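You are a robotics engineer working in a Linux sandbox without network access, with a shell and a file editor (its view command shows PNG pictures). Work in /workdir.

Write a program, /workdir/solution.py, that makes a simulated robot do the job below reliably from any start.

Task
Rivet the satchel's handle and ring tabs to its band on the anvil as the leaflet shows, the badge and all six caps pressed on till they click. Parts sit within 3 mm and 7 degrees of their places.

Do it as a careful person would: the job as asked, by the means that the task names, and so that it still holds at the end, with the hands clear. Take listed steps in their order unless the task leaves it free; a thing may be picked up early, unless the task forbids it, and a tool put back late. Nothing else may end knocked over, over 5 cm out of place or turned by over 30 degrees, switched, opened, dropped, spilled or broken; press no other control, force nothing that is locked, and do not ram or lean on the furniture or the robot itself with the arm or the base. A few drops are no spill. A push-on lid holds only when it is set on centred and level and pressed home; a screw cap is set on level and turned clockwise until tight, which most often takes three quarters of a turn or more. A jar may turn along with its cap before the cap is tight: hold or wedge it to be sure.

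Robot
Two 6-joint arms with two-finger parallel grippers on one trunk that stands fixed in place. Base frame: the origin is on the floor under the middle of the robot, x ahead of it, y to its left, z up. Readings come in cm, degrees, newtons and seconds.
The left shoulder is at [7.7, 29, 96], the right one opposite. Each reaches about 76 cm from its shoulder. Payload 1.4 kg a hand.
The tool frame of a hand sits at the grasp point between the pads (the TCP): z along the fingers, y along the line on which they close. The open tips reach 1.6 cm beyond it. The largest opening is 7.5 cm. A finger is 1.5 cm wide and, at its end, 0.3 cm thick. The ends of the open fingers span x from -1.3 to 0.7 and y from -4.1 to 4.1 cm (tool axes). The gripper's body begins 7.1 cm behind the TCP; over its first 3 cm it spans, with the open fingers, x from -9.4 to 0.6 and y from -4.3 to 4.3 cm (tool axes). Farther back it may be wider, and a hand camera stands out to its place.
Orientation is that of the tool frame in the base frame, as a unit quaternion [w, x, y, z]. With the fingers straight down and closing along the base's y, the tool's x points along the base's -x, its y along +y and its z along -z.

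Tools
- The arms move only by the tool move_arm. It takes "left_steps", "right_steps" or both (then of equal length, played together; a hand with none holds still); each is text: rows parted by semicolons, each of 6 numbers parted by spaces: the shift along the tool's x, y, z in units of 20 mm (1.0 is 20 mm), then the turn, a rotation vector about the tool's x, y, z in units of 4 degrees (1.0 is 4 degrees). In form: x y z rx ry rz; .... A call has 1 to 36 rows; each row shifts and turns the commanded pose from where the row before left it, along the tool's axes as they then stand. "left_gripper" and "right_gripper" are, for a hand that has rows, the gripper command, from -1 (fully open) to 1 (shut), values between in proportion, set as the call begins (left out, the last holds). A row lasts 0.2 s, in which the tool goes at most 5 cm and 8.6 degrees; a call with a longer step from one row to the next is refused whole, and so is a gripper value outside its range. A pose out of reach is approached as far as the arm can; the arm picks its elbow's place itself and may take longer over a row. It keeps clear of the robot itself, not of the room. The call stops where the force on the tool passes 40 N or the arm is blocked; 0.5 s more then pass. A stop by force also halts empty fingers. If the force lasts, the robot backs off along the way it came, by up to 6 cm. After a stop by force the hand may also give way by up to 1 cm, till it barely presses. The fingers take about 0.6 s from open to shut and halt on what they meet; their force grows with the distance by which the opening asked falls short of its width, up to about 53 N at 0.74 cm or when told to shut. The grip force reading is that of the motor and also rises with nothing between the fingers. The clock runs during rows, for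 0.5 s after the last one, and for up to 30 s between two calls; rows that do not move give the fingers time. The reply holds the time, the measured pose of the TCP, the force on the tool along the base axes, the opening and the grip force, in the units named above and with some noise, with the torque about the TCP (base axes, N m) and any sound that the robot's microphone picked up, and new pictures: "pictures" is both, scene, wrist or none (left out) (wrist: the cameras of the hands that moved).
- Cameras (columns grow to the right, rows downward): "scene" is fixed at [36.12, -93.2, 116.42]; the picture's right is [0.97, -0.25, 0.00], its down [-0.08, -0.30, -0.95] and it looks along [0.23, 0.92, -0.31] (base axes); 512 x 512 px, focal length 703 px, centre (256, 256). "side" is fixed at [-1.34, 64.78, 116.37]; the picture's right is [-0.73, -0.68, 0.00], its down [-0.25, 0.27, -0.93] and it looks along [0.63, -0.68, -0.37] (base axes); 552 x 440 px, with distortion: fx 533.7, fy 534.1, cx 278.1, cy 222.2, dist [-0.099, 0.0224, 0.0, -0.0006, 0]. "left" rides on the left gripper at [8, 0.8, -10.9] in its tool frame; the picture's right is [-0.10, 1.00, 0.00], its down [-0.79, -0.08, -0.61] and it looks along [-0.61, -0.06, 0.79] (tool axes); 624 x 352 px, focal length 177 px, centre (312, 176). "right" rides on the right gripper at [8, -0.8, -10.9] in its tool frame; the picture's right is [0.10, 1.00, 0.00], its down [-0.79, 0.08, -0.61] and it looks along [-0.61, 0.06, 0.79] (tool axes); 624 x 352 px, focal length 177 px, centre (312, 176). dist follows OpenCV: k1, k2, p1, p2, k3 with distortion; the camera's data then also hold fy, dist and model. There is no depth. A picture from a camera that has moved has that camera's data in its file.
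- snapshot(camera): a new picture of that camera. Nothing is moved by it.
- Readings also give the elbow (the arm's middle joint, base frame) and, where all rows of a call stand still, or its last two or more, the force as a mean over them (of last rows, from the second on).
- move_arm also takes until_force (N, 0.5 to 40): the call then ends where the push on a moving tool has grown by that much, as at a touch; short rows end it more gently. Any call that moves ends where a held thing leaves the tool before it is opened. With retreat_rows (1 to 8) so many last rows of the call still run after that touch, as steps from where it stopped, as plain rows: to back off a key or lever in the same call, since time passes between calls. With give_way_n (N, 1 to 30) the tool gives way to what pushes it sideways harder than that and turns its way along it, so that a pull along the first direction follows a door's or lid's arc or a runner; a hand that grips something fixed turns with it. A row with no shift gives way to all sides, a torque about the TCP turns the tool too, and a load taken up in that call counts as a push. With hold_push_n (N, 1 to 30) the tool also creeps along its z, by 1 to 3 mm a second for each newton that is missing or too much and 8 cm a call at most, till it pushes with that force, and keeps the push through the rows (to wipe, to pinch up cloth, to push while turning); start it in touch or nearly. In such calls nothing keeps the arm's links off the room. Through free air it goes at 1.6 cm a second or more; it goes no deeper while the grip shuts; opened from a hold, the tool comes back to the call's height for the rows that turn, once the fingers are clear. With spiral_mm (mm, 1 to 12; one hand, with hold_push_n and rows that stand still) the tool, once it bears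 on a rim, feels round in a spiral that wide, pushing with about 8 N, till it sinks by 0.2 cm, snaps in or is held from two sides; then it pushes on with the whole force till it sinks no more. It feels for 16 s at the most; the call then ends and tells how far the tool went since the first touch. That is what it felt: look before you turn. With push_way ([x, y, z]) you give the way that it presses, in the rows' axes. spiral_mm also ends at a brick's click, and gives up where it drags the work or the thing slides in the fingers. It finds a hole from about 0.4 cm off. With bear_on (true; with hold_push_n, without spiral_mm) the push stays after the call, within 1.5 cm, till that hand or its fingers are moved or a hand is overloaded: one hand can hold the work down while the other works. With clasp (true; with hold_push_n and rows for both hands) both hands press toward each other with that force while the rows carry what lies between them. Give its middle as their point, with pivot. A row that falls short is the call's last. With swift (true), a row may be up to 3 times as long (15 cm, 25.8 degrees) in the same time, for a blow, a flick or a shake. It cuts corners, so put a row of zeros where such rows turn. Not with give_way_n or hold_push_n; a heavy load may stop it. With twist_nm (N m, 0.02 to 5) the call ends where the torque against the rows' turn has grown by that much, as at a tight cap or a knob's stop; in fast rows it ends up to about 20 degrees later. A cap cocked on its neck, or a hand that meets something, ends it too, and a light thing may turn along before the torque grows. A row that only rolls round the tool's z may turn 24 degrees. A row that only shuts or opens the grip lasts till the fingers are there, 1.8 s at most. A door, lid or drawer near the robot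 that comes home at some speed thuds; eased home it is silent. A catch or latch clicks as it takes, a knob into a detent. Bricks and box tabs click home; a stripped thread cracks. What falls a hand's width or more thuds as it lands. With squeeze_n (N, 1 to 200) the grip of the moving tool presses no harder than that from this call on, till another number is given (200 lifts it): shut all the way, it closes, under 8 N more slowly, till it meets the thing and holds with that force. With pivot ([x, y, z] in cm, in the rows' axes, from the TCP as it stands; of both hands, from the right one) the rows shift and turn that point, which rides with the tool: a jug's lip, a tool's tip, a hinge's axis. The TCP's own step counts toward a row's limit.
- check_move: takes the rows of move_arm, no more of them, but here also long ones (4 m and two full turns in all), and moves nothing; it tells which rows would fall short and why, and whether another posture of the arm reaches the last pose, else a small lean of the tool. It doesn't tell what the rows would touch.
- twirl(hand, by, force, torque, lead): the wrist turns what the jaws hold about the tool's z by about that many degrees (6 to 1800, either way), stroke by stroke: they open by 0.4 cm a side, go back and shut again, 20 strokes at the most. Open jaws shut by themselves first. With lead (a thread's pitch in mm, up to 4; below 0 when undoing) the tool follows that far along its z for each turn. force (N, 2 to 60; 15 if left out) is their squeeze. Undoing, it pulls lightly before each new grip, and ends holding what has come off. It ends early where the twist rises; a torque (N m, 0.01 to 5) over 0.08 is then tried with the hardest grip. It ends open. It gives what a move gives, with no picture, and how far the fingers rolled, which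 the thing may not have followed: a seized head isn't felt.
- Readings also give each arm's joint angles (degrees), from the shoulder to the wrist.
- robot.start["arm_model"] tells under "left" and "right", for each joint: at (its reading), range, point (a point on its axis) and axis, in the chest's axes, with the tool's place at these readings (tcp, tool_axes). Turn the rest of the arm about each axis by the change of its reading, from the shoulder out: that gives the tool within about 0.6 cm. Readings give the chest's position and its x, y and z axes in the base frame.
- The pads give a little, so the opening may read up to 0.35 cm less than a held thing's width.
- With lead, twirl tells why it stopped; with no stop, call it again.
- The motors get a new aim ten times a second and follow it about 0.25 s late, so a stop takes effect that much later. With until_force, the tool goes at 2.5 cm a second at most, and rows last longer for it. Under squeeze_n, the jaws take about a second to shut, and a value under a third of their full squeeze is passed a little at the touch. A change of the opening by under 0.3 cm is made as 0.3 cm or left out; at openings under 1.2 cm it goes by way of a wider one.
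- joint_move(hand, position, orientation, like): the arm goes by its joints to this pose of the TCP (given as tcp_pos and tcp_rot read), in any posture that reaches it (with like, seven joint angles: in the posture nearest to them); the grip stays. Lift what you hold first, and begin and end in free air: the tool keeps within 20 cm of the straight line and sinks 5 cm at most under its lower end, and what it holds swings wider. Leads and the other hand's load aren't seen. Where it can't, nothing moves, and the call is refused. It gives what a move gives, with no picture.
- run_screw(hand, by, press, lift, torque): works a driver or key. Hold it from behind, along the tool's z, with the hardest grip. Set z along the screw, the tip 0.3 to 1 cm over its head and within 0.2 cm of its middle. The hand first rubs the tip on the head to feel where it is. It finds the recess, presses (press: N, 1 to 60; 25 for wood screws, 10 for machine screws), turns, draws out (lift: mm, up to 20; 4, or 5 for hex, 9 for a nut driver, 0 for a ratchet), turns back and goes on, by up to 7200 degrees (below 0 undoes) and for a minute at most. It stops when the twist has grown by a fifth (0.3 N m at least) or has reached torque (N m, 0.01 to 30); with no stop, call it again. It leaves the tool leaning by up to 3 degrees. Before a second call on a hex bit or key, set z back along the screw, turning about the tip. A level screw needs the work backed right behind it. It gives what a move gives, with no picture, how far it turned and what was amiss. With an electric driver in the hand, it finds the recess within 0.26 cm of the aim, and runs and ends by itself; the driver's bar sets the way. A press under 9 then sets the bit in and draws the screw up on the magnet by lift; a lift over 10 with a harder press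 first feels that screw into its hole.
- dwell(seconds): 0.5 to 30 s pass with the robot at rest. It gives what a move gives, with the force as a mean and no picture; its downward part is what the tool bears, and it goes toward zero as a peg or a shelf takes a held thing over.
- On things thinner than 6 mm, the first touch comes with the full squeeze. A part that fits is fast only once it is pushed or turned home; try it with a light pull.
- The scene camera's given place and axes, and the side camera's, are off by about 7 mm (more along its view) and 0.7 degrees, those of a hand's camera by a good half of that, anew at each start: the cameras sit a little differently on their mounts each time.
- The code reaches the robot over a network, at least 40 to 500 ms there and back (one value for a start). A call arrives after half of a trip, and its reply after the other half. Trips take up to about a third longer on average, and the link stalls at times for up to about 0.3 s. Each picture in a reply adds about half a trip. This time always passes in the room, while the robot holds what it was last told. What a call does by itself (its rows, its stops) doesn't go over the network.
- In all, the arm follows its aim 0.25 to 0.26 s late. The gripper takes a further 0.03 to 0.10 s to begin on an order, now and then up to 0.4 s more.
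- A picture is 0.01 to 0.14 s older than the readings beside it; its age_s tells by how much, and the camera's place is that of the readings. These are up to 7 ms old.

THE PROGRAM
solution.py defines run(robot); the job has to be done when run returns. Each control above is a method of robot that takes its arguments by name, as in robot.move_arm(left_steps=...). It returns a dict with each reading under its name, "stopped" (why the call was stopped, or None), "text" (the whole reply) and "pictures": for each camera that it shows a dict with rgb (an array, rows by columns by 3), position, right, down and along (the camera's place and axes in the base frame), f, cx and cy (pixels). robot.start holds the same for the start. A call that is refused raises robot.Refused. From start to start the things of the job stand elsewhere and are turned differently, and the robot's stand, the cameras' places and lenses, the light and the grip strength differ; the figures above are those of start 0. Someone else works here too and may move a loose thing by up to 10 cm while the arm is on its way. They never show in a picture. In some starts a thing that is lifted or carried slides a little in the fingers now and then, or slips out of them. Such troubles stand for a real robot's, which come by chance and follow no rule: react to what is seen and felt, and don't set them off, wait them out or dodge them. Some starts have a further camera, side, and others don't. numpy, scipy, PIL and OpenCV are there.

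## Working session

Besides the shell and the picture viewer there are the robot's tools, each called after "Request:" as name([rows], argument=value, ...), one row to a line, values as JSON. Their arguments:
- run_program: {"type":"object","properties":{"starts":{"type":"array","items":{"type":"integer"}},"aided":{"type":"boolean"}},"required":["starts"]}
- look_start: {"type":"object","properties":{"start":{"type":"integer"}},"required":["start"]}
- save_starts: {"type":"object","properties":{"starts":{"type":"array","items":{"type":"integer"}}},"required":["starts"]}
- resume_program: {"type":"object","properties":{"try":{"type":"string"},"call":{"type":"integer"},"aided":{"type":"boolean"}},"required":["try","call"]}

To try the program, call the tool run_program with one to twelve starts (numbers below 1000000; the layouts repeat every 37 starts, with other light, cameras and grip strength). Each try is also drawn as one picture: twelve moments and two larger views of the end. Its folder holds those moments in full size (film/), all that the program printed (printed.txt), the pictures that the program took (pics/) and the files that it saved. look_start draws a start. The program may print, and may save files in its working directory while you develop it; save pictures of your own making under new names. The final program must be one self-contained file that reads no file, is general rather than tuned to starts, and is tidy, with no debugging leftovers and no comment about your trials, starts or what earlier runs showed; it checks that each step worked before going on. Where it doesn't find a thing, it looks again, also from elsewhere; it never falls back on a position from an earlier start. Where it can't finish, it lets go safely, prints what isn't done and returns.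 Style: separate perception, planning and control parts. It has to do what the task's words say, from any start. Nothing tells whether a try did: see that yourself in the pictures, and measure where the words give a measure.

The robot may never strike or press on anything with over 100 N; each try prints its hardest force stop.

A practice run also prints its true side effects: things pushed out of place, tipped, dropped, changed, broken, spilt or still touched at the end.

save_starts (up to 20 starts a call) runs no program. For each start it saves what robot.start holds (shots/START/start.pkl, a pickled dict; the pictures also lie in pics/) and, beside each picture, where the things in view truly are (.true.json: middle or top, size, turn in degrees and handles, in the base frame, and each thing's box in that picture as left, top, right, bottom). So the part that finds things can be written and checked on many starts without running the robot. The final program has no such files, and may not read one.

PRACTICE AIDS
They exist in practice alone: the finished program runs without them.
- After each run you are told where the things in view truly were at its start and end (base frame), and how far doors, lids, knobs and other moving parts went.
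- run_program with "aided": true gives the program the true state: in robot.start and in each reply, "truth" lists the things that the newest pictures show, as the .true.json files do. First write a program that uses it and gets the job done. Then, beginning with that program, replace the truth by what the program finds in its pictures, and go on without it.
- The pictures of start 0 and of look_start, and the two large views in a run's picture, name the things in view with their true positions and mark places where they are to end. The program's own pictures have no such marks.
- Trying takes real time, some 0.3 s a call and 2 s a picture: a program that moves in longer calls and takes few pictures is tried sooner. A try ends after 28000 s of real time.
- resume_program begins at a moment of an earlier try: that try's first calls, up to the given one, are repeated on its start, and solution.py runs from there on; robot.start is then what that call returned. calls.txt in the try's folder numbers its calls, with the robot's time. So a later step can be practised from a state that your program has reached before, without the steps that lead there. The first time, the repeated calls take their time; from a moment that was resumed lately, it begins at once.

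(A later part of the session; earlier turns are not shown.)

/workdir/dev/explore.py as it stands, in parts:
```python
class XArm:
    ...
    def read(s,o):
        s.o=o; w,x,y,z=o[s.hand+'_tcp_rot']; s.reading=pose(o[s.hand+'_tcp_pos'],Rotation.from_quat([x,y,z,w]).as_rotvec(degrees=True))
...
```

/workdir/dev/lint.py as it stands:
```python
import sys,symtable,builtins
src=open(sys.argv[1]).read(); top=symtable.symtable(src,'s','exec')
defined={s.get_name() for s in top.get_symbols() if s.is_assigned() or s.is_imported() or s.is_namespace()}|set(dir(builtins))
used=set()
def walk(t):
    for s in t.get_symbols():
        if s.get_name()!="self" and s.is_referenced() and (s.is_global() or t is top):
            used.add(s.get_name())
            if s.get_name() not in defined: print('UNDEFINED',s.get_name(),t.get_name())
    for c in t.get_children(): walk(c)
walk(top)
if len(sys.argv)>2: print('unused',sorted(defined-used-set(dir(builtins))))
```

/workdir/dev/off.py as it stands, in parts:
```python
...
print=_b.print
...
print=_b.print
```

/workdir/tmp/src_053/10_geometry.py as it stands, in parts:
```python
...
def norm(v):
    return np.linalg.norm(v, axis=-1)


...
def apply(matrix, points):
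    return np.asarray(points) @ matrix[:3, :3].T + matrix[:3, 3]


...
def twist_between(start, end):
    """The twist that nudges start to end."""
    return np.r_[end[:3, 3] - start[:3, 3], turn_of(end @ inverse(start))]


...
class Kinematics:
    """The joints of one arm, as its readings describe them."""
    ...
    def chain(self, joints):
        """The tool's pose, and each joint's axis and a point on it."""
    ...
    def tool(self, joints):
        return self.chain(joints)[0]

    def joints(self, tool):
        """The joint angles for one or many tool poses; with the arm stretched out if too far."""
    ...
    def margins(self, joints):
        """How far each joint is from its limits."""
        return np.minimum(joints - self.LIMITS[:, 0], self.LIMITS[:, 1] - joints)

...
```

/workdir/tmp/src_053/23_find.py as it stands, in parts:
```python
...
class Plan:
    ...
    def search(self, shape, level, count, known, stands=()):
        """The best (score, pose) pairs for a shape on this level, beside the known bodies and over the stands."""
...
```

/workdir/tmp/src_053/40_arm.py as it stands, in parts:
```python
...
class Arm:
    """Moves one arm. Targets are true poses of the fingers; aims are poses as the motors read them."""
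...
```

```bash
cd /workdir && cat > tmp/p2.py <<'EOF'
exec(open('/workdir/dev/off.py').read())
import re
rows=[]
for d in sorted(glob.glob('/workdir/runs/0[45]*_start*')):
    run=d.split('/')[-1]
    if int(run[:3])<44 or not os.path.exists(d+'/dev.txt'): continue
    F=[float(l.split()[1]) for l in open(d+'/dev.txt') if l.startswith('   press')]
    T=open(d+'/log.txt').read().split('## ')[1:]
    last={}; k=0; out_=[]
    for t in T:
        head=t.split('\n')[0]
        m=re.search(r'(\w+)_tcp_pos: (\[.*?\])\n\w+_tcp_rot: (\[.*?\])',t)
        if not m: continue
        h=m[1]; p=eval(m[2]); q=eval(m[3]); P=np.eye(4); P[:3,:3]=Rotation.from_quat([*q[1:],q[0]]).as_matrix(); P[:3,3]=p
        if head.endswith("{'squeeze_n': 200} "):
            out_.append((head.split()[0],h,last[h],P,'blocked' in t,'snap' in t,re.search(r'stopped in row (\d+)',t)))
        last[h]=P
    if len(out_)!=len(F): print(run,len(out_),len(F)); continue
    for (n,h,P0,P1,bl,sn,m),f in zip(out_,F):
        K=Kinematics(h,[0,0,96]); j=K.joints(P0); tool,axes,piv=K.chain(j); pt=apply(tool,[0.2,0,2.0])
        dj=Arm.COMPLIANCE*(np.cross(axes,pt-piv)@(-0.01*f*Z)); A=K.tool(j+dj); tw=twist_between(P0,A)
        rows.append((dj[1],run,n,h,f,bl,sn,dj,norm(tw[:3]),norm(tw[3:]),j,K.joints(P1)-j,K.margins(j+dj).min()))
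rows.sort(key=lambda r:-r[0])
for r in rows[:60]: print(*r[1:5],'BLOCK' if r[5] else '.....','snap' if r[6] else '....',r[7].round(1),'lag %.1f %.0f'%r[8:10],r[10].round(),r[11].round(1),'%.0f'%r[12])
print([ (round(r[0],1),r[1]) for r in rows[60:] if r[5]])
EOF
python3 tmp/p2.py
```

```text
053_start106 788 left 36.0 BLOCK .... [ 0.  12.5  7.9 16.7  4.2  0.3] lag 21.7 37 [ 29.  52.  76.  23.  74. -30.] [-0.1 -0.4  1.3 -2.1 -0.5 -0.3] 48
048_start59 774 left 39.0 ..... .... [ 0.  11.6  6.7  3.2 -0.7  0.2] lag 14.2 21 [ 28.  50.  73.  44.  87. -19.] [-0.1  0.2 -0.4  0.   0.1  0.1] 41
052_start74 829 left 36.0 ..... snap [ 0.  11.5  6.6  6.   2.5  0.6] lag 15.6 24 [ 21.  55.  66.  49.  72. -70.] [ 0.1  0.3 -0.2  0.2  0.1  0.1] 33
053_start106 787 left 33.0 ..... .... [ 0.  11.4  7.2 15.3  3.9  0.3] lag 20.1 34 [ 29.  52.  76.  23.  74. -30.] [ 0.   0.1 -0.  -0.   0.1  0. ] 50
048_start59 773 left 36.0 ..... .... [ 0.  10.7  6.2  3.  -0.8  0.2] lag 13.2 20 [ 28.  50.  72.  44.  87. -19.] [ 0.1 -0.4  0.6 -0.1 -0.2  0.1] 41
052_start74 828 left 33.0 ..... .... [ 0.  10.5  6.1  5.5  2.3  0.5] lag 14.4 22 [ 21.  55.  66.  48.  72. -70.] [ 0.   0.1 -0.2  0.3  0.  -0.2] 34
048_start54 722 left 33.0 ..... snap [ 0.  10.5  6.2  7.2  4.1 -0.1] lag 15.1 24 [ 32.  52.  72.  38.  72. -44.] [-0.1  0.   0.2 -0.1  0.1 -0.1] 42
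048_start56 643 left 29.0 ..... snap [ 0.  10.3  6.3 12.3  5.6  0.1] lag 17.8 29 [ 46.  57.  65.  30.  67. -38.] [-0.1  0.3 -0.3  0.4  0.1  0. ] 46
048_start56 610 left 29.0 ..... snap [ 0.  10.1  6.4 13.8 -0.9  0.1] lag 17.9 30 [49. 51. 76. 21. 93.  4.] [-0.1  0.2 -0.1  0.1 -0.2 -0.2] 53
053_start106 786 left 29.0 ..... .... [ 0.  10.1  6.3 13.5  3.4  0.3] lag 17.8 30 [ 29.  52.  75.  23.  74. -30.] [-0.1 -0.1  0.1 -0.  -0.2  0.1] 52
048_start59 953 left 33.0 ..... snap [ 0.   9.9  6.4 11.6  6.4  0.3] lag 16.3 29 [ 25.  42.  93.  22.  66. -48.] [ 0.3 -0.1  0.5 -0.6  0.2  0.1] 54
048_start59 772 left 33.0 ..... .... [ 0.   9.8  5.7  2.7 -0.7  0.2] lag 12.1 18 [ 28.  50.  72.  45.  87. -19.] [ 0.1  0.1  0.  -0.2  0.2  0.2] 41
047_start81 647 left 33.0 ..... snap [ 0.   9.8  5.5  2.  -6.4  0.3] lag 12.4 18 [ 16.  52.  73.  53.  89. -93.] [ 0.2 -0.2  0.8 -0.8  0.2  0.1] 25
048_start51 604 left 33.0 ..... snap [ 0.   9.8  5.4  2.2 16.  -0. ] lag 14.2 24 [  5.  54.  75.  47.  43. -84.] [-0.1 -0.4  1.3 -1.5 -0.6  0.2] 34
048_start59 748 left 33.0 ..... .... [0.  9.7 6.1 7.9 1.6 0.2] lag 14.1 24 [ 26.  43.  88.  30.  79. -34.] [ 0.1  0.5  0.2 -0.1  0.2  0. ] 50
048_start51 457 left 29.0 ..... snap [ 0.   9.3  5.2  3.3 -0.3  0.1] lag 12.2 18 [25. 59. 57. 48. 89. -5.] [-0.   0.2 -0.3  0.5 -0.1 -0.1] 36
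048_start55 456 left 33.0 ..... snap [ 0.   9.3  5.3  1.1 -2.4  0.2] lag 11.0 16 [ 39.  47.  79.  51.  81. -84.] [ 0.1  0.3 -0.2  0.4  0.1 -0.1] 34
052_start73 852 left 39.0 ..... .... [ 0.   9.3  5.7  1.8 -1.2  0.2] lag 10.6 17 [ 20.  34. 104.  37.  79. -72.] [-0.1 -0.1  0.2 -0.2 -0.2  0. ] 46
052_start74 827 left 29.0 ..... .... [0.  9.3 5.3 4.7 2.  0.4] lag 12.7 20 [ 22.  55.  65.  49.  72. -70.] [-0.1 -0.2  0.4 -0.4 -0.1 -0.2] 34
048_start54 721 left 29.0 ..... .... [ 0.   9.2  5.5  6.5  3.6 -0.1] lag 13.4 22 [ 32.  52.  73.  38.  72. -44.] [-0.   0.3 -0.6  0.5 -0.1  0. ] 44
045_start13 478 left 39.0 ..... .... [ 0.   9.2  5.4 -0.4 -7.9 -0. ] lag 10.3 16 [ 27.  36. 102.  42.  89. -89.] [-0.1 -0.2  0.8 -0.8 -0.  -0.4] 29
052_start73 936 left 39.0 ..... .... [ 0.   9.2  5.7  2.2 -4.3  0.3] lag 10.8 18 [  22.   33.  106.   40.   83. -100.] [-0.  -0.2  0.4 -0.5  0.  -0. ] 18
052_start73 976 left 39.0 ..... .... [ 0.   9.1  5.3 -1.9  4.6 -0.3] lag 9.4 13 [ 14.  37. 100.  38.  92.  42.] [-0.  -0.1  0.1 -0.1  0.1 -0. ] 52
052_start73 894 left 39.0 ..... .... [ 0.   9.1  5.7  2.3  6.1 -0.2] lag 10.9 18 [ 13.  33. 107.  40.  94. 101.] [ 0.1  0.1 -0.2  0.3  0.1  0.2] 17
045_start13 342 left 33.0 ..... snap [ 0.  9.  5.  0. -7.  0.] lag 10.7 16 [ 41.  46.  83.  51.  90. -90.] [-0.   0.6 -0.8  0.8 -0.2 -0. ] 28
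048_start56 642 left 25.0 ..... .... [ 0.   8.9  5.5 10.6  4.8  0.1] lag 15.5 25 [ 46.  57.  65.  30.  67. -38.] [ 0.1 -0.1  0.2 -0.1 -0.  -0.1] 47
049_start85 921 left 33.0 ..... snap [ 0.   8.9  5.  -0.6 -3.7 -0. ] lag 10.0 14 [ 21.  46.  83.  50.  83. -81.] [-0.   0.3 -0.2  0.2 -0.1 -0. ] 37
048_start57 604 left 29.0 ..... snap [ 0.   8.8  5.3  6.7  7.5 -0.7] lag 13.1 22 [ 25.  47.  84.  30.  62. -43.] [-0.   0.2 -0.3  0.5  0.3 -0. ] 51
048_start59 952 left 29.0 ..... .... [ 0.   8.7  5.6 10.2  5.6  0.2] lag 14.4 25 [ 25.  41.  93.  22.  66. -48.] [-0.2  0.   0.  -0.1 -0.2 -0. ] 55
049_start76 488 left 33.0 ..... snap [ 0.   8.7  5.2  2.7 -2.6  0.5] lag 10.7 17 [ 15.  40.  93.  41.  82. -73.] [ 0.  -0.1  0.4 -0.4 -0.1 -0.1] 45
052_start73 395 left 33.0 ..... snap [ 0.   8.7  5.2  2.  -0.4  0.3] lag 10.3 16 [ 32.  40.  92.  45.  77. -90.] [-0.   0.   0.2 -0.3 -0.2  0.2] 28
048_start56 609 left 25.0 ..... .... [ 0.   8.7  5.5 11.6 -0.7  0. ] lag 15.4 26 [49. 52. 75. 22. 93.  4.] [ 0.1 -0.5  1.  -1.2  0.2 -0.1] 54
053_start106 785 left 25.0 ..... .... [ 0.   8.7  5.5 11.7  2.9  0.2] lag 15.6 26 [ 29.  52.  76.  23.  74. -30.] [ 0.1  0.1 -0.2  0.2  0.1  0. ] 54
050_start63 479 left 33.0 ..... snap [ 0.   8.6  4.6 -2.5 -9.  -0.4] lag 9.9 14 [ 20.  47.  84.  53.  94. -88.] [-0.1  0.2 -0.  -0.  -0.  -0. ] 29
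048_start59 771 left 29.0 ..... .... [ 0.   8.6  5.   2.5 -0.7  0.2] lag 10.7 16 [ 28.  50.  73.  44.  87. -19.] [-0.1  0.4 -0.9  0.7 -0.3 -0.1] 42
048_start59 797 left 29.0 ..... .... [ 0.   8.6  5.   2.5 -0.7  0.2] lag 10.7 16 [ 29.  50.  73.  45.  84. -33.] [ 0.2  0.7  0.9 -1.9 -0.5 -0.1] 41
048_start51 603 left 29.0 ..... .... [ 0.   8.6  4.7  1.9 13.9 -0. ] lag 12.5 21 [  5.  54.  74.  47.  44. -83.] [-0.2  0.1  0.6 -0.6 -0.4 -0.3] 35
047_start81 646 left 29.0 ..... .... [ 0.   8.6  4.8  1.8 -5.7  0.3] lag 11.0 16 [ 16.  52.  73.  53.  89. -93.] [-0.1  0.3 -0.4  0.4 -0.1 -0.2] 26
048_start57 578 left 29.0 ..... snap [ 0.   8.6  4.9  2.6  3.4 -0.7] lag 10.9 16 [ 26.  51.  75.  41.  75. -30.] [-0.  -0.4  1.1 -1.2 -0.   0.2] 44
052_start73 851 left 36.0 ..... .... [ 0.   8.6  5.3  1.9 -1.   0.2] lag 10.0 16 [ 20.  34. 104.  36.  79. -72.] [ 0.1  0.2 -0.4  0.5  0.2  0.1] 46
048_start59 747 left 29.0 ..... .... [0.  8.6 5.3 7.  1.4 0.2] lag 12.5 21 [ 26.  43.  88.  30.  79. -34.] [ 0.   0.  -0.1  0.2 -0.1  0.2] 51
045_start13 477 left 36.0 ..... .... [ 0.   8.5  5.  -0.2 -7.4 -0. ] lag 9.6 15 [ 26.  36. 102.  42.  89. -89.] [ 0.3  0.2 -0.1  0.  -0.3  0.4] 29
052_start73 935 left 36.0 ..... .... [ 0.   8.5  5.3  2.2 -4.   0.3] lag 10.1 16 [  22.   33.  106.   40.   83. -100.] [-0.   0.2 -0.3  0.4  0.1 -0. ] 18
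049_start123 749 left 29.0 ..... snap [ 0.   8.4  4.7  0.9  0.3 -0.1] lag 10.0 14 [27. 51. 73. 45. 89. -3.] [-0.   0.   0.3 -0.4  0.1  0.1] 42
052_start73 975 left 36.0 ..... .... [ 0.   8.4  4.9 -1.8  4.2 -0.3] lag 8.7 12 [ 14.  37. 100.  38.  92.  42.] [ 0.  -0.   0.  -0.  -0.  -0.1] 52
052_start73 893 left 36.0 ..... .... [ 0.   8.4  5.2  1.9  5.6 -0.2] lag 10.0 17 [ 13.  33. 107.  40.  94. 101.] [-0.  -0.2  0.3 -0.4 -0.  -0.1] 17
049_start136 1086 left 20.0 ..... snap [ 0.   8.3  5.3 14.8  0.7  0.2] lag 18.2 28 [21. 69. 50. 16. 85. -9.] [-0.  -0.1  0.9 -1.3 -0.4 -0.1] 41
052_start74 927 left 25.0 ..... snap [ 0.   8.3  5.7 17.5 -2.7  0.2] lag 17.9 32 [ 31.  40. 102.  -5. 102.   9.] [-0.1  0.3 -0.4  0.5 -0.2 -0.1] 67
046_start37 594 left 25.0 ..... snap [ 0.   8.3  5.6 15.2  4.5  0.4] lag 16.8 29 [ 23.  43.  96.   5.  68. -33.] [ 0.1  0.3 -0.3  0.1 -0.2  0.1] 67
045_start9 425 left 29.0 ..... snap [0.  8.3 4.6 0.  7.2 0.1] lag 10.1 15 [21. 51. 75. 55. 88. 94.] [ 0.  -0.3  0.8 -0.9  0.   0.1] 24
046_start37 575 left 25.0 ..... snap [ 0.   8.2  5.4 13.4 -2.   0.2] lag 15.6 27 [28. 43. 93. 10. 98.  8.] [-0.1 -0.3  0.9 -0.9  0.1 -0. ] 64
048_start55 455 left 29.0 ..... .... [ 0.   8.2  4.7  0.9 -2.1  0.2] lag 9.7 14 [ 39.  47.  79.  51.  81. -84.] [-0.  0. -0.  0. -0. -0.] 34
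049_start119 844 left 29.0 ..... snap [0.  8.1 4.9 3.8 4.  0.3] lag 10.7 17 [ 33.  43.  88.  41.  68. -74.] [-0.   0.2 -0.3  0.4 -0.  -0.1] 44
048_start55 666 left 25.0 ..... snap [ 0.   8.1  4.8  5.7 -2.6  0.2] lag 11.8 19 [ 47.  53.  69.  39. 104.  28.] [-0.2  0.   0.2 -0.2 -0.2  0. ] 44
045_start6 469 left 33.0 ..... snap [ 0.   8.1  4.8  0.6 -7.6  0.1] lag 9.6 15 [ 31.  37.  99.  43.  91. -89.] [ 0.1  0.2 -0.  -0.1  0.1  0.2] 29
048_start51 456 left 25.0 ..... .... [ 0.   8.1  4.5  2.8 -0.1  0. ] lag 10.6 15 [25. 59. 57. 49. 89. -5.] [ 0.1 -0.1  0.1 -0.1  0.4  0.2] 37
052_start74 826 left 25.0 ..... .... [0.  8.  4.6 4.2 1.7 0.4] lag 11.0 17 [ 21.  55.  66.  49.  72. -70.] [ 0.1  0.3 -0.6  0.3 -0.   0.4] 35
048_start54 720 left 25.0 ..... .... [ 0.   8.   4.7  5.4  3.1 -0.1] lag 11.5 18 [ 32.  53.  72.  39.  72. -44.] [ 0.  -0.3  0.8 -1.  -0.   0.3] 44
050_start63 541 left 25.0 ..... snap [ 0.   7.9  4.9  8.8  3.1 -0.1] lag 13.1 22 [ 31.  47.  84.  24.  75. -28.] [-0.  -0.1  0.6 -0.6 -0.1 -0. ] 55
045_start13 341 left 29.0 ..... .... [ 0.   7.9  4.4 -0.2 -6.1 -0. ] lag 9.4 14 [ 41.  47.  82.  52.  90. -90.] [-0.1 -0.4  0.8 -0.8  0.1  0.2] 28
[(np.float64(4.4), '053_start106'), (np.float64(4.4), '052_start73'), (np.float64(4.3), '053_start110'), (np.float64(4.0), '049_start136'), (np.float64(3.8), '052_start73'), (np.float64(3.8), '053_start106'), (np.float64(3.8), '053_start106'), (np.float64(3.8), '053_start106'), (np.float64(3.8), '053_start106'), (np.float64(3.8), '053_start106'), (np.float64(3.8), '053_start106'), (np.float64(3.8), '053_start106')]
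```

```bash
cd /workdir; wc -l src/*.py; cat mk.sh final.sh; ls runs | tail -20
```

```text
   177 src/10_geometry.py
   349 src/20_camera.py
   208 src/21_shapes.py
    78 src/22_parts.py
   417 src/23_find.py
    18 src/24_scene.py
    82 src/25_scene.py
   155 src/26_survey.py
   389 src/30_plan.py
   200 src/40_arm.py
   368 src/50_hands.py
   374 src/60_job.py
  2815 total
#!/bin/sh
cd /workdir; cat src/*.py dev/harness.py dev/dbg.py "$@" > solution.py; python3 -m py_compile solution.py
python3 dev/lint.py solution.py
#!/bin/sh
cd /workdir; cat src/*.py | grep -v '#D$' > ${1:-solution.py}; python3 -m py_compile ${1:-solution.py}; python3 dev/lint.py ${1:-solution.py}
049_start136
049_start76
049_start79
049_start85
050_start60
050_start61
050_start63
050_start64
051_start66
051_start67
052_start69
052_start70
052_start71
052_start72
052_start73
052_start74
053_start106
053_start107
053_start108
053_start110
```

```bash
cd /workdir; cat src/30_plan.py
```

```text
# =============================================================================================
# Planning
# =============================================================================================

TIP_CORNERS = np.array([-0.52, 0.7])  # the x of the two corners of a finger's tip
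ALL_ROUND = range(0, 360, 15)
PRESSING_TILT = 12  # puts the wrist above the fingertips, so that it does not kick aside when a part gives

# The places from which the right hand surveys the table, each with its yaw, tilt and lean; the
# left hand takes their mirror images.
TOUR = [((30, -20, 96), 20, 0, 0), ((40, -10, 92), 10, 0, 0), ((48, -13, 89), 20, 14, 0), ((42, -10, 87), 70, 5, 0),
        ((43, -28, 88), 75, 5, 0), ((36, -18, 90), 30, 0, 24), ((36, -16, 89), 20, 0, -24), ((38, -17, 88), -45, 0, 0),
        ((26, -12, 88), 0, -8, 0), ((28, -30, 88), -10, 0, 0)]
PARKED = ((24, -42, 98), -20, 0, 0)


def station(eye, place, yaw, tilt, lean):
    """A pose that is given for the right hand, for this eye's hand."""
    side = eye.kinematics.sign
    return pointing(np.multiply(place, (1, side, 1)), yaw * side, tilt, lean * side)


class Slot:
    """The place of one part: along the anvil, above its top, and the slots on whose parts it is
    centred. The badge and the caps stand proud of their places until they are pressed."""

    def __init__(self, shape, along, height, yaws, anchors=()):
        self.shape, self.along, self.yaws, self.anchors = shape, along, yaws, anchors
        self.proud = {BADGE: 0.14, CAP: 0.15}.get(shape, 0)
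        self.height = height + self.proud
        self.ends = np.outer((-1, 1), X) * {STRIP: 12.1, BAND: 12.1, HANDLE: 9.6, BADGE: 1.1}.get(shape, 0)
        self.part, self.done = None, False

    def __str__(self):
        return "the %s at %.1f cm from the anvil's middle" % (self.shape.name, self.along)

    def goals(self, scene):
        return [scene.on_anvil(self.along, self.height, yaw) for yaw in self.yaws]

    def home(self, scene, near):
        """The goal that is turned most like a given pose, centred on the anchors as they stand."""
        goal = max(self.goals(scene), key=lambda goal: goal[:3, 0] @ near[:3, 0])
        if not self.anchors:
            return goal
        offsets = np.array([slot.part.place - scene.on_anvil(slot.along)[:3, 3] for slot in self.anchors])
        levers = np.array([slot.along - self.along for slot in self.anchors])
        turn = np.degrees(levers @ offsets @ scene.anvil.pose[:3, 1] / max(levers @ levers, 1))
        return nudged(goal, np.r_[offsets.mean(0)[:2], 0, 0, 0, turn])


def leaflet_steps():
    """The slots in the order of the leaflet; those of one list are checked together."""
    posts = [Slot(POST, along, -DIMPLE_DEPTH, ALL_ROUND) for along in POST_PLACES]
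    on_band = STRIP_THICKNESS + BAND_THICKNESS
    band = Slot(BAND, 0, STRIP_THICKNESS, (0, 180), posts)
    singles = [Slot(STRIP, 0, 0, (0, 180), posts), band, Slot(BADGE, 0, on_band, (0, 180), [band]),
               Slot(TAB, POST_PLACES[5], on_band, [0], posts[5:]), Slot(TAB, POST_PLACES[0], on_band, [180], posts[:1]),
               Slot(HANDLE, 0, on_band, (0, 180), posts[1:5]),
               *(Slot(CAP, post.along, on_band + FOOT_THICKNESS, ALL_ROUND, [post]) for post in [posts[5], *posts[:5]])]
    return [posts[:2:-1], posts[:3], *([slot] for slot in singles)]


class Grasp:
    """A pose of the fingers on a part, the width that they hold, and how far they open for it."""

    def __init__(self, fingers, width, opening, cost=0.0):
        self.fingers, self.width, self.opening, self.cost = fingers, width, opening, cost
        self.point_in_part = apply(fingers, FINGER_END * Z)


def pinch(point, yaw, tilt, pad_x, pad_height=0.0, lean=0.0):
    """The pose of fingers that have this point of their pads at the given point."""
    return pointing(point, yaw, tilt, lean) @ pose((-pad_x, 0, pad_height - FINGER_END))


def corner_drop(pad_x, tilt):
    """How far the lowest corner of tilted fingertips is below this point of their ends."""
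    return np.max((TIP_CORNERS - pad_x) * np.sin(np.radians(tilt)))


def pinch_down_to(level, along, yaw, tilt, lean=0.0, pad_x=None):
    """The pose of fingers whose lowest corner is on this level, beside the given x."""
    pad_x = np.interp(tilt, (-15, 5, 35, 50), (0.0, 0.35, 0.35, 0.6)) if pad_x is None else pad_x
    return pinch((along, 0, level + corner_drop(pad_x, tilt)), yaw, tilt, pad_x, 0, lean)


def tilt_cost(tilt, best=5):
    return ((tilt - best) / 30) ** 2 + max(tilt - 45, -20 - tilt, 0) / 3


@functools.cache
def grasps_of(shape):
    """The ways to hold a part for putting it in its place."""
    tilts = np.r_[-34, -30:51:5, 53]
    if shape is POST:
        return ([Grasp(pinch_down_to(level, 0, yaw, tilt), 0.36, 1.8, cost + tilt_cost(tilt))
                 for yaw in ALL_ROUND for tilt in tilts for level, cost in ((0.75, 0), (1.05, 5))]
                + [Grasp(pinch_down_to(0.75, 0, yaw, tilt, 0, 0.52), 0.36, 1.8, 4 + tilt_cost(tilt))
                   for yaw in ALL_ROUND for tilt in range(-10, 11, 5)])
    if shape is CAP:
        return ([Grasp(pinch_down_to(0.14, 0, yaw, tilt), 1.14, 2.3, tilt_cost(tilt, PRESSING_TILT))
                 for yaw in ALL_ROUND for tilt in tilts]
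                + [Grasp(pinch_down_to(0.1, 0, yaw, tilt, 0, pad_x), 1.14, 1.9, 3 + tilt_cost(tilt))
                   for yaw in ALL_ROUND for tilt, pad_x in ((20, -0.4), (30, -0.15), (40, 0.05), (50, 0.35))])
    if shape in (STRIP, BAND):
        width = np.ptp(shape.corners[:, 1])
        overhanging = [(-0.45 - 0.03 * abs(lean), lean, abs(lean) / 2) for lean in (0, -7, 7, -14, 14)]
        return [Grasp(pinch_down_to(level, along, yaw, tilt, lean), width, width + 1.4,
                      cost + tilt_cost(tilt) + max(tilt - 30, 0) / 5 + (along / 5) ** 2)
                for yaw in (0, 180) for tilt in tilts[4:-1] for along in np.arange(-11, 11.1)
                for level, lean, cost in [*overhanging, (0.0, 0, 25)]]
    if shape is HANDLE:
        return [Grasp(pinch((0, 0, 4.46), yaw, tilt, 0, 0.9, lean), 1.72, 3.6, tilt_cost(tilt) + (lean / 20) ** 2)
                for yaw in (0, 180) for tilt in tilts for lean in np.arange(-60, 61, 7.5)]
    if shape is TAB:
        return ([Grasp(pinch((RING, 0, 1.7), yaw, tilt, 0.1), 0.34, 1.8, tilt_cost(tilt))
                 for yaw in (-90, 90) for tilt in tilts]
                + [Grasp(pinch_down_to(0.45, RING, yaw, tilt), 3.0, 4.4, 4 + tilt_cost(tilt))
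                   for yaw in (0, 180) for tilt in tilts])
    return [Grasp(pinch_down_to(0.27, 0, yaw, tilt, 0, np.interp(tilt, (-15, 15), (-0.37, 0.55))),
                  width, width + 1.4, cost + tilt_cost(tilt))
            for yaws, width, cost in (((0, 180), 1.76, 0), ((-90, 90), 3.92, 15)) for yaw in yaws for tilt in tilts]


# The line about which a small part is turned upright: its direction, its height in the part, and its length there.
AXLES = {POST: (Y, POST_HEAD / 2, 1.12), CAP: (Y, 0.42, 1.12), BADGE: (X, 0.19, 3.92)}


def fallen_grasps(body, turns=(-90, 90)):
    """The ways to hold a fallen small part; unless other turns are given, at the ends of its axle."""
    axle, height, width = AXLES[body.shape]
    middle = apply(body.pose, height * Z)
    rise = min(middle[2] - max(apply(body.pose, body.shape.corners)[:, 2].min(), TABLE) - 0.12, 0.48)
    grasps = []
    for turn, tilt in itertools.product(turns, range(-33, 52, 6)):
        pad_x = np.interp(tilt, (-27, 45), (0.05, 0.3))
        pad_height = (rise - corner_drop(pad_x, tilt)) / np.cos(np.radians(tilt))
        fingers = pinch(middle, heading(body.pose[:3, :3] @ axle) + turn, tilt, pad_x, pad_height)
        grasps.append(Grasp(inverse(body.pose) @ fingers, width, width + 1.1, (wrap(turn, 90) / 15) ** 2))
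    return grasps


@functools.cache
def pushes_on(shape):
    """The ways to set the fingertips on the top of a part."""
    top = shape.corners[:, 2].max() * Z
    return [Grasp(pinch(top, yaw, tilt, 0.6), 0.3, 0.3, ((tilt - PRESSING_TILT) / 5) ** 2)
            for yaw in ALL_ROUND for tilt in range(6, 49, 3)]


def clearance(shape, placed, obstacles):
    """The least gap between a shape at a pose and the obstacles, up to 1.5 cm."""
    edges = apply(placed, shape.edges)
    gap = 1.5
    for body in obstacles:
        near = edges[norm(edges - apply(body.pose, body.shape.middle)) < body.shape.radius + 1.5]
        if len(near):
            gap = min(gap, body.shape.distance(apply(inverse(body.pose), near)),
                      shape.distance(apply(inverse(placed) @ body.pose, body.shape.edges)))
    return gap


def clearance_above(shape, placed, obstacles):
    """As clearance, also on the way down to that pose."""
    return min(clearance(shape, shifted(placed, rise * Z), obstacles) for rise in (0, 1.3, 3))


def crowding_at(fingers, opening, obstacles):
    """The cost of bringing the fingers down to a pose among obstacles. They may end close above
    what the part lies on, but need room at their sides."""
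    hand = gripper(round(opening, 1))
    last = clearance(hand, fingers, obstacles)
    if last < -0.15:
        return np.inf
    beside = min(clearance(hand, shifted(fingers, rise * Z), obstacles) for rise in (0.5, 1.5, 3))
    cost = 12 * max(1 - beside / 0.65, 0) ** 2 + 3 * max(1 - last / 0.3, 0) ** 2 + 20 * (min(last, beside) < 0.02)
    return cost if beside > -0.15 else np.inf


def hindrance(eye, fingers, spot, screens):
    """The cost of a camera that comes close to these bodies, or does not see the spot for them, on the way down to a pose."""
    cameras = [shifted(fingers @ inverse(eye.grip), rise * Z)[:3, 3] for rise in (1.2, 3)]
    blind = sum(hidden_from(camera, spot[None], screens, 0.3)[0] for camera in cameras)
    return 3 * blind + 10 * (1 - clearance(CAMERA, fingers, [body for body in screens if body.shape in TALL]) / 1.5) ** 2


def likeliest(tried):
    """Where a hole most likely is, from where it seemed to be, after dabs at these offsets have missed it."""
    offsets = prism(list(itertools.product(np.linspace(-0.4, 0.4, 41), repeat=2)), 0)
    odds = (1 + (norm(offsets) / 0.12) ** 2) ** -2
    for offset in tried:
        odds *= 1 - 0.7 * np.exp(-(norm((offsets - offset)[:, :2]) / 0.085) ** 2)
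    return offsets[odds.argmax()]


class Transfer:
    """One carry of a part: the hand, its grasp, and the poses at which it takes and leaves the part."""

    def __init__(self, eye, grasp, start, goal, cost, crowding):
        self.eye, self.grasp, self.start, self.goal = eye, grasp, start, goal
        self.cost, self.crowding = cost + crowding, crowding  # in all, and of the obstacles at the goal


class Planner:
    """Chooses hands, grasps, stopovers and viewpoints that suit the arms and keep clear of things."""

    FRONT, BACK, LEFT = -20, 19, 34  # how far the table is free, in the frame of the bench

    def __init__(self, scene, eyes):
        self.scene, self.eyes = scene, eyes
        self.mishaps = []  # the poses of the fingers at which something has gone wrong

    def bad_luck(self, fingers):
        """The cost of coming back to where something has gone wrong, turned in the same way."""
        twists = [twist_between(mishap, fingers) for mishap in self.mishaps]
        return 4 * sum(norm(twist[:2]) < 2 and abs(twist[2]) < 4 and norm(twist[3:]) < 20 for twist in twists)

    def strain(self, eye, fingers):
        """How awkward each of these poses is for the arm; infinite where it is out of reach."""
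        kinematics, corners = eye.kinematics, gripper(2.0).outermost
        heights = fingers[..., 2, :3] @ corners.T + fingers[..., 2, 3:] - TABLE
        free = np.all(heights > np.interp(FINGER_END - corners[:, 2], (0, 6), (-0.15, 0.45)), -1)
        fingers, costs = fingers[free], np.where(free, 0.0, np.inf)
        for rise in (0, 2.5):
            joints = kinematics.joints(shifted(fingers, rise * Z - eye.errors[16:])) - eye.errors[:6]
            room = kinematics.margins(joints) - [5, 5, 7, 4, 4, 4]
            tight = np.maximum(1 - room / [15, 15, 49, 15, 15, 15], 0) ** 2 @ [1, 1, 3.8, 1, 1, 1]
            folded = np.sum(np.maximum((joints[:, [0, 2]] - [60, 135]) / 12, 0) ** 2, -1)
            gap = kinematics.trunk_gap(shifted(fingers, rise * Z))
            near_trunk = 4 * np.maximum(1 - gap / 4, 0) ** 2
            costs[free] += np.where((room.min(-1) > 0) & (gap > 0.5), tight + folded + near_trunk, np.inf)
        fingers = inverse(self.scene.bench) @ fingers
        x, y, z = np.moveaxis(fingers[:, :3, :3] @ corners.T + fingers[:, :3, 3:], 1, 0)
        costs[free] += 2 * np.maximum(x - self.BACK - 0.3 * z, 0).max(-1) + 0.2 * np.maximum(y - self.LEFT - z, 0).max(-1)
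        return costs

    def strains(self, eye, places, holds, place_costs=0):
        """The strain of each hold on a part at each of these poses."""
        batches = np.array_split(np.reshape(places, (-1, 1, 4, 4)), len(places) * len(holds) // 5000 + 1)
        return np.vstack([self.strain(eye, batch @ holds) for batch in batches]) + np.reshape(place_costs, (-1, 1))

    def transfers(self, start, goals, grasps, obstacles, goal_costs=0):
        """Yields the ways to carry a part from start to one of the goals, about the best first."""
        crowdings = {}

        def crowding(fingers, opening):
            key = opening, fingers.round(2).tobytes()
            if key not in crowdings:
                crowdings[key] = crowding_at(fingers, opening, obstacles) + self.bad_luck(fingers)
            return crowdings[key]

        @functools.cache
        def hindrance_at_start(eye, grasp):
            screens = [body for body in obstacles if body.shape in (*TALL, ANVIL, BADGE, BAND, STRIP)]
            return hindrance(eye, start @ grasp.fingers, apply(start, grasp.point_in_part), screens)

        tall = [body for body in obstacles if body.shape in TALL]
        options = []
        holds = np.array([grasp.fingers for grasp in grasps])
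        for eye in self.eyes:
            costs = self.strain(eye, start @ holds) + [grasp.cost for grasp in grasps]
            usable = np.flatnonzero(np.isfinite(costs))
            costs = costs[usable] + self.strains(eye, goals, holds[usable], goal_costs)
            options += [(costs[k, j], eye, grasps[usable[j]], goals[k]) for k, j in np.argwhere(np.isfinite(costs))]
        options.sort(key=lambda option: option[0])
        waiting = []
        for cost, eye, grasp, goal in options:
            while waiting and waiting[-1].cost <= cost:
                yield waiting.pop()
            cost += crowding(start @ grasp.fingers, grasp.opening)
            at_goal = crowding(goal @ grasp.fingers, grasp.width + 0.3) if np.isfinite(cost) else np.inf
            if np.isfinite(at_goal):
                cost += hindrance(eye, goal @ grasp.fingers, goal[:3, 3] + 0.6 * Z, tall)
                waiting.append(Transfer(eye, grasp, start, goal, cost + hindrance_at_start(eye, grasp), at_goal))
                waiting.sort(key=lambda transfer: -transfer.cost)
        yield from reversed(waiting)

    def prospects(self, starts, goals, grasps, goal_costs=0):
        """The cost of the best transfer from each of the starts, leaving obstacles aside."""
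        holds = np.array([grasp.fingers for grasp in grasps])
        return np.min([(self.strains(eye, starts, holds) + [grasp.cost for grasp in grasps]
                        + self.strains(eye, goals, holds, goal_costs).min(0, initial=np.inf)).min(1)
                       for eye in self.eyes], 0)

    def free_spots(self, body, count=6):
        """Places on the bare table in front of the anvil, apart from each other, with the most room round them."""
        spots = apply(self.scene.bench, [(-x, y, 0) for x in range(6, 17, 2) for y in range(-18, 19, 2)])
        others = np.vstack([apply(other.pose, other.shape.edges) for other in self.scene.standing(body)])
        room = np.array([min(norm((others - spot)[:, :2]).min(), 6) for spot in spots]) - 0.01 * norm(spots - body.place)
        chosen = []
        for _ in range(count):
            chosen.append(spots[room.argmax()])
            room[norm(spots - chosen[-1]) < 7] = -np.inf
        return chosen

    def rests(self, body, tilts=(0,), drops=(0,)):
        """Poses in which a part can be let go, and their costs, which grow from tilt to tilt: on the
        bare table or, for the long flat parts, across the block, where their ends can be taken again."""
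        poses, costs = [], []
        blocks = [other for other in self.scene.fixtures if other.shape is BLOCK and body.shape in (STRIP, BAND)]
        others = self.scene.standing(body, *blocks)
        flats = ([block.pose @ pose((0, y, BLOCK_TOP), yaw * Z)
                  for block in blocks for y in (0, -4, 4) for yaw in (0, -15, 15, 180, 165, 195)]
                 or [pose(spot, yaw * Z) for spot in self.free_spots(body) for yaw in ALL_ROUND])
        for flat in flats:
            front = apply(inverse(self.scene.bench) @ flat, body.shape.corners)[:, 0].min()
            gap = clearance(body.shape, flat, others)
            if gap > 0.15 if blocks else gap > 1.0 and front > self.FRONT:
                for tilt, drop in itertools.product(tilts, drops):
                    turn = pose(turn=tilt * AXLES.get(body.shape, [Y])[0])
                    poses.append(flat @ shifted(turn, (drop - apply(turn, body.shape.corners)[:, 2].min()) * Z))
                    costs.append(0.5 * tilts.index(tilt) ** 2 + 3 * drop)
        return poses, costs

    def deliveries(self, body, goals):
        """Yields the ways to carry an upright part straight to one of the goals."""
        return self.transfers(body.pose, goals, grasps_of(body.shape), self.scene.standing(body))

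    def stopovers(self, body, goals):
        """Yields the ways to carry a part to a place from which it gets to one of the goals more easily."""
        rests, _ = self.rests(body)
        grasps = grasps_of(body.shape)
        return self.transfers(body.pose, rests, grasps, self.scene.standing(body), self.prospects(rests, goals, grasps))

    def returns(self, body, start, grasps):
        """Yields the ways to put a part back where it came from, or else on the bare table."""
        rests, costs = self.rests(body)
        return self.transfers(start, [body.berth, *rests], grasps, self.scene.standing(body), [-3, *costs])

    def rightings(self, body, detour_cost):
        """Yields the ways to turn a fallen small part onto its base or, if it lies on its top,
        onto its side, and the ways to lay it where that is done more easily."""
        tilt, obstacles = tilt_of(body.pose), self.scene.standing(body)
        rests, costs = self.rests(body, (90, 96, 99, 102) if tilt > 125 else (0, 12, 24, 34), (0.05, 0.25, 0.6))
        spins = range(0, 180, 15) if tilt > 170 and body.shape is CAP else [0]
        twins = [Body(body.shape, body.pose @ pose(turn=spin * Z)) for spin in spins]
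        options = [self.transfers(twin.pose, rests, fallen_grasps(twin), obstacles, costs) for twin in twins]
        layings, _ = self.rests(body, [tilt], [0.05])
        grasps = fallen_grasps(body, range(0, 360, 18) if body.shape is CAP else (-90, 90, -70, 70, -110, 110))
        detours = self.prospects(layings, rests, fallen_grasps(body), costs) + detour_cost
        return heapq.merge(*options, self.transfers(body.pose, layings, grasps, obstacles, detours), key=lambda t: t.cost)

    def access(self, body, obstacles):
        """The cost of taking an upright part up and setting it down again among these obstacles."""
        return next((transfer.cost for transfer in self.transfers(body.pose, [body.pose], grasps_of(body.shape), obstacles)),
                    np.inf)

    def needs_moving(self, body, finished):
        """Whether a tab, post or cap lies where the bodies of the finished work would cover it or wall it
        in, or has fallen and so needs room all round."""
        spots = abs(apply(inverse(self.scene.anvil.pose) @ body.pose, body.shape.edges))[:, :2]
        if np.all(spots < (15.5, 3.0), 1).any() or tilt_of(body.pose) > 35:
            return True
        fixtures = self.scene.fixtures
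        return body.shape is CAP and self.access(body, fixtures + finished) > max(self.access(body, fixtures) + 6, 12)

    def sweep_places(self):
        """Places from whose near views the whole table round the anvil is seen."""
        return [apply(self.scene.bench, (x, y, 0)) for x, y in (
            (-12, 22), (10, 22), (10, 8), (-12, 8), (-12, -8), (10, -8), (10, -24), (-12, -24))]

    def lookout(self, place):
        """The point over a place at which to look so that the hand keeps above whatever may be there."""
        height = 5.5 if self.scene.lacks_tall() else 1.5
        return np.r_[place[:2], max(TABLE + height, level_at(place, self.scene.supports()) + 0.5)]

    def view_poses(self, eye, place, sought, apart_from, along, extra_cost):
        """Yields poses from which a camera sees the bodies that are sought at a place closely and
        aslant, from other sides than the given views, and rather along this direction."""
        stances = list(itertools.product(ALL_ROUND, range(-20, 51, 10), (-6, -2, 1.5, 3.5, 6), (0, 4)))
        poses = np.array([pose(place, yaw * Z) @ pointing((beyond, 0, 4.6 - 0.02 * tilt + rise), 0, tilt)
                          for yaw, tilt, beyond, rise in stances])
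        cameras = poses @ inverse(eye.grip)
        sights = place - cameras[:, :3, 3]
        costs = extra_cost + self.strain(eye, poses) + (norm(sights) / 9) ** 2 + 4 * unit(sights)[:, 2] ** 2
        costs += [0.3 * max(-tilt, tilt - 40, 0) + max(-beyond, 0) for _, tilt, beyond, _ in stances]
        costs += 25 * ramp(-unit(sights)[:, 2], 0.88, 1) - 20 * unit(sights) @ along
        costs[dot(unit(sights), cameras[:, :3, 2]) < 0.82] = np.inf
        for view in apart_from:
            costs += 8 * np.maximum(unit(sights * [1, 1, 0]) @ unit((place - view.camera[:3, 3]) * [1, 1, 0]), 0) ** 2
        screens = [body for body in self.scene.standing(*sought) if body.shape not in ROUND]
        usable, obstacles = np.flatnonzero(np.isfinite(costs)), self.scene.standing()
        for probe in place + prism(circle(0.45, count=4), -0.15) if len(usable) else ():
            costs[usable] += 5 * hidden_from(probe, cameras[usable, :3, 3], screens)
        for k in usable[np.argsort(costs[usable])]:
            if clearance_above(LOOKING_HAND, poses[k], obstacles) > 1.2:
                yield costs[k], eye, poses[k]
```

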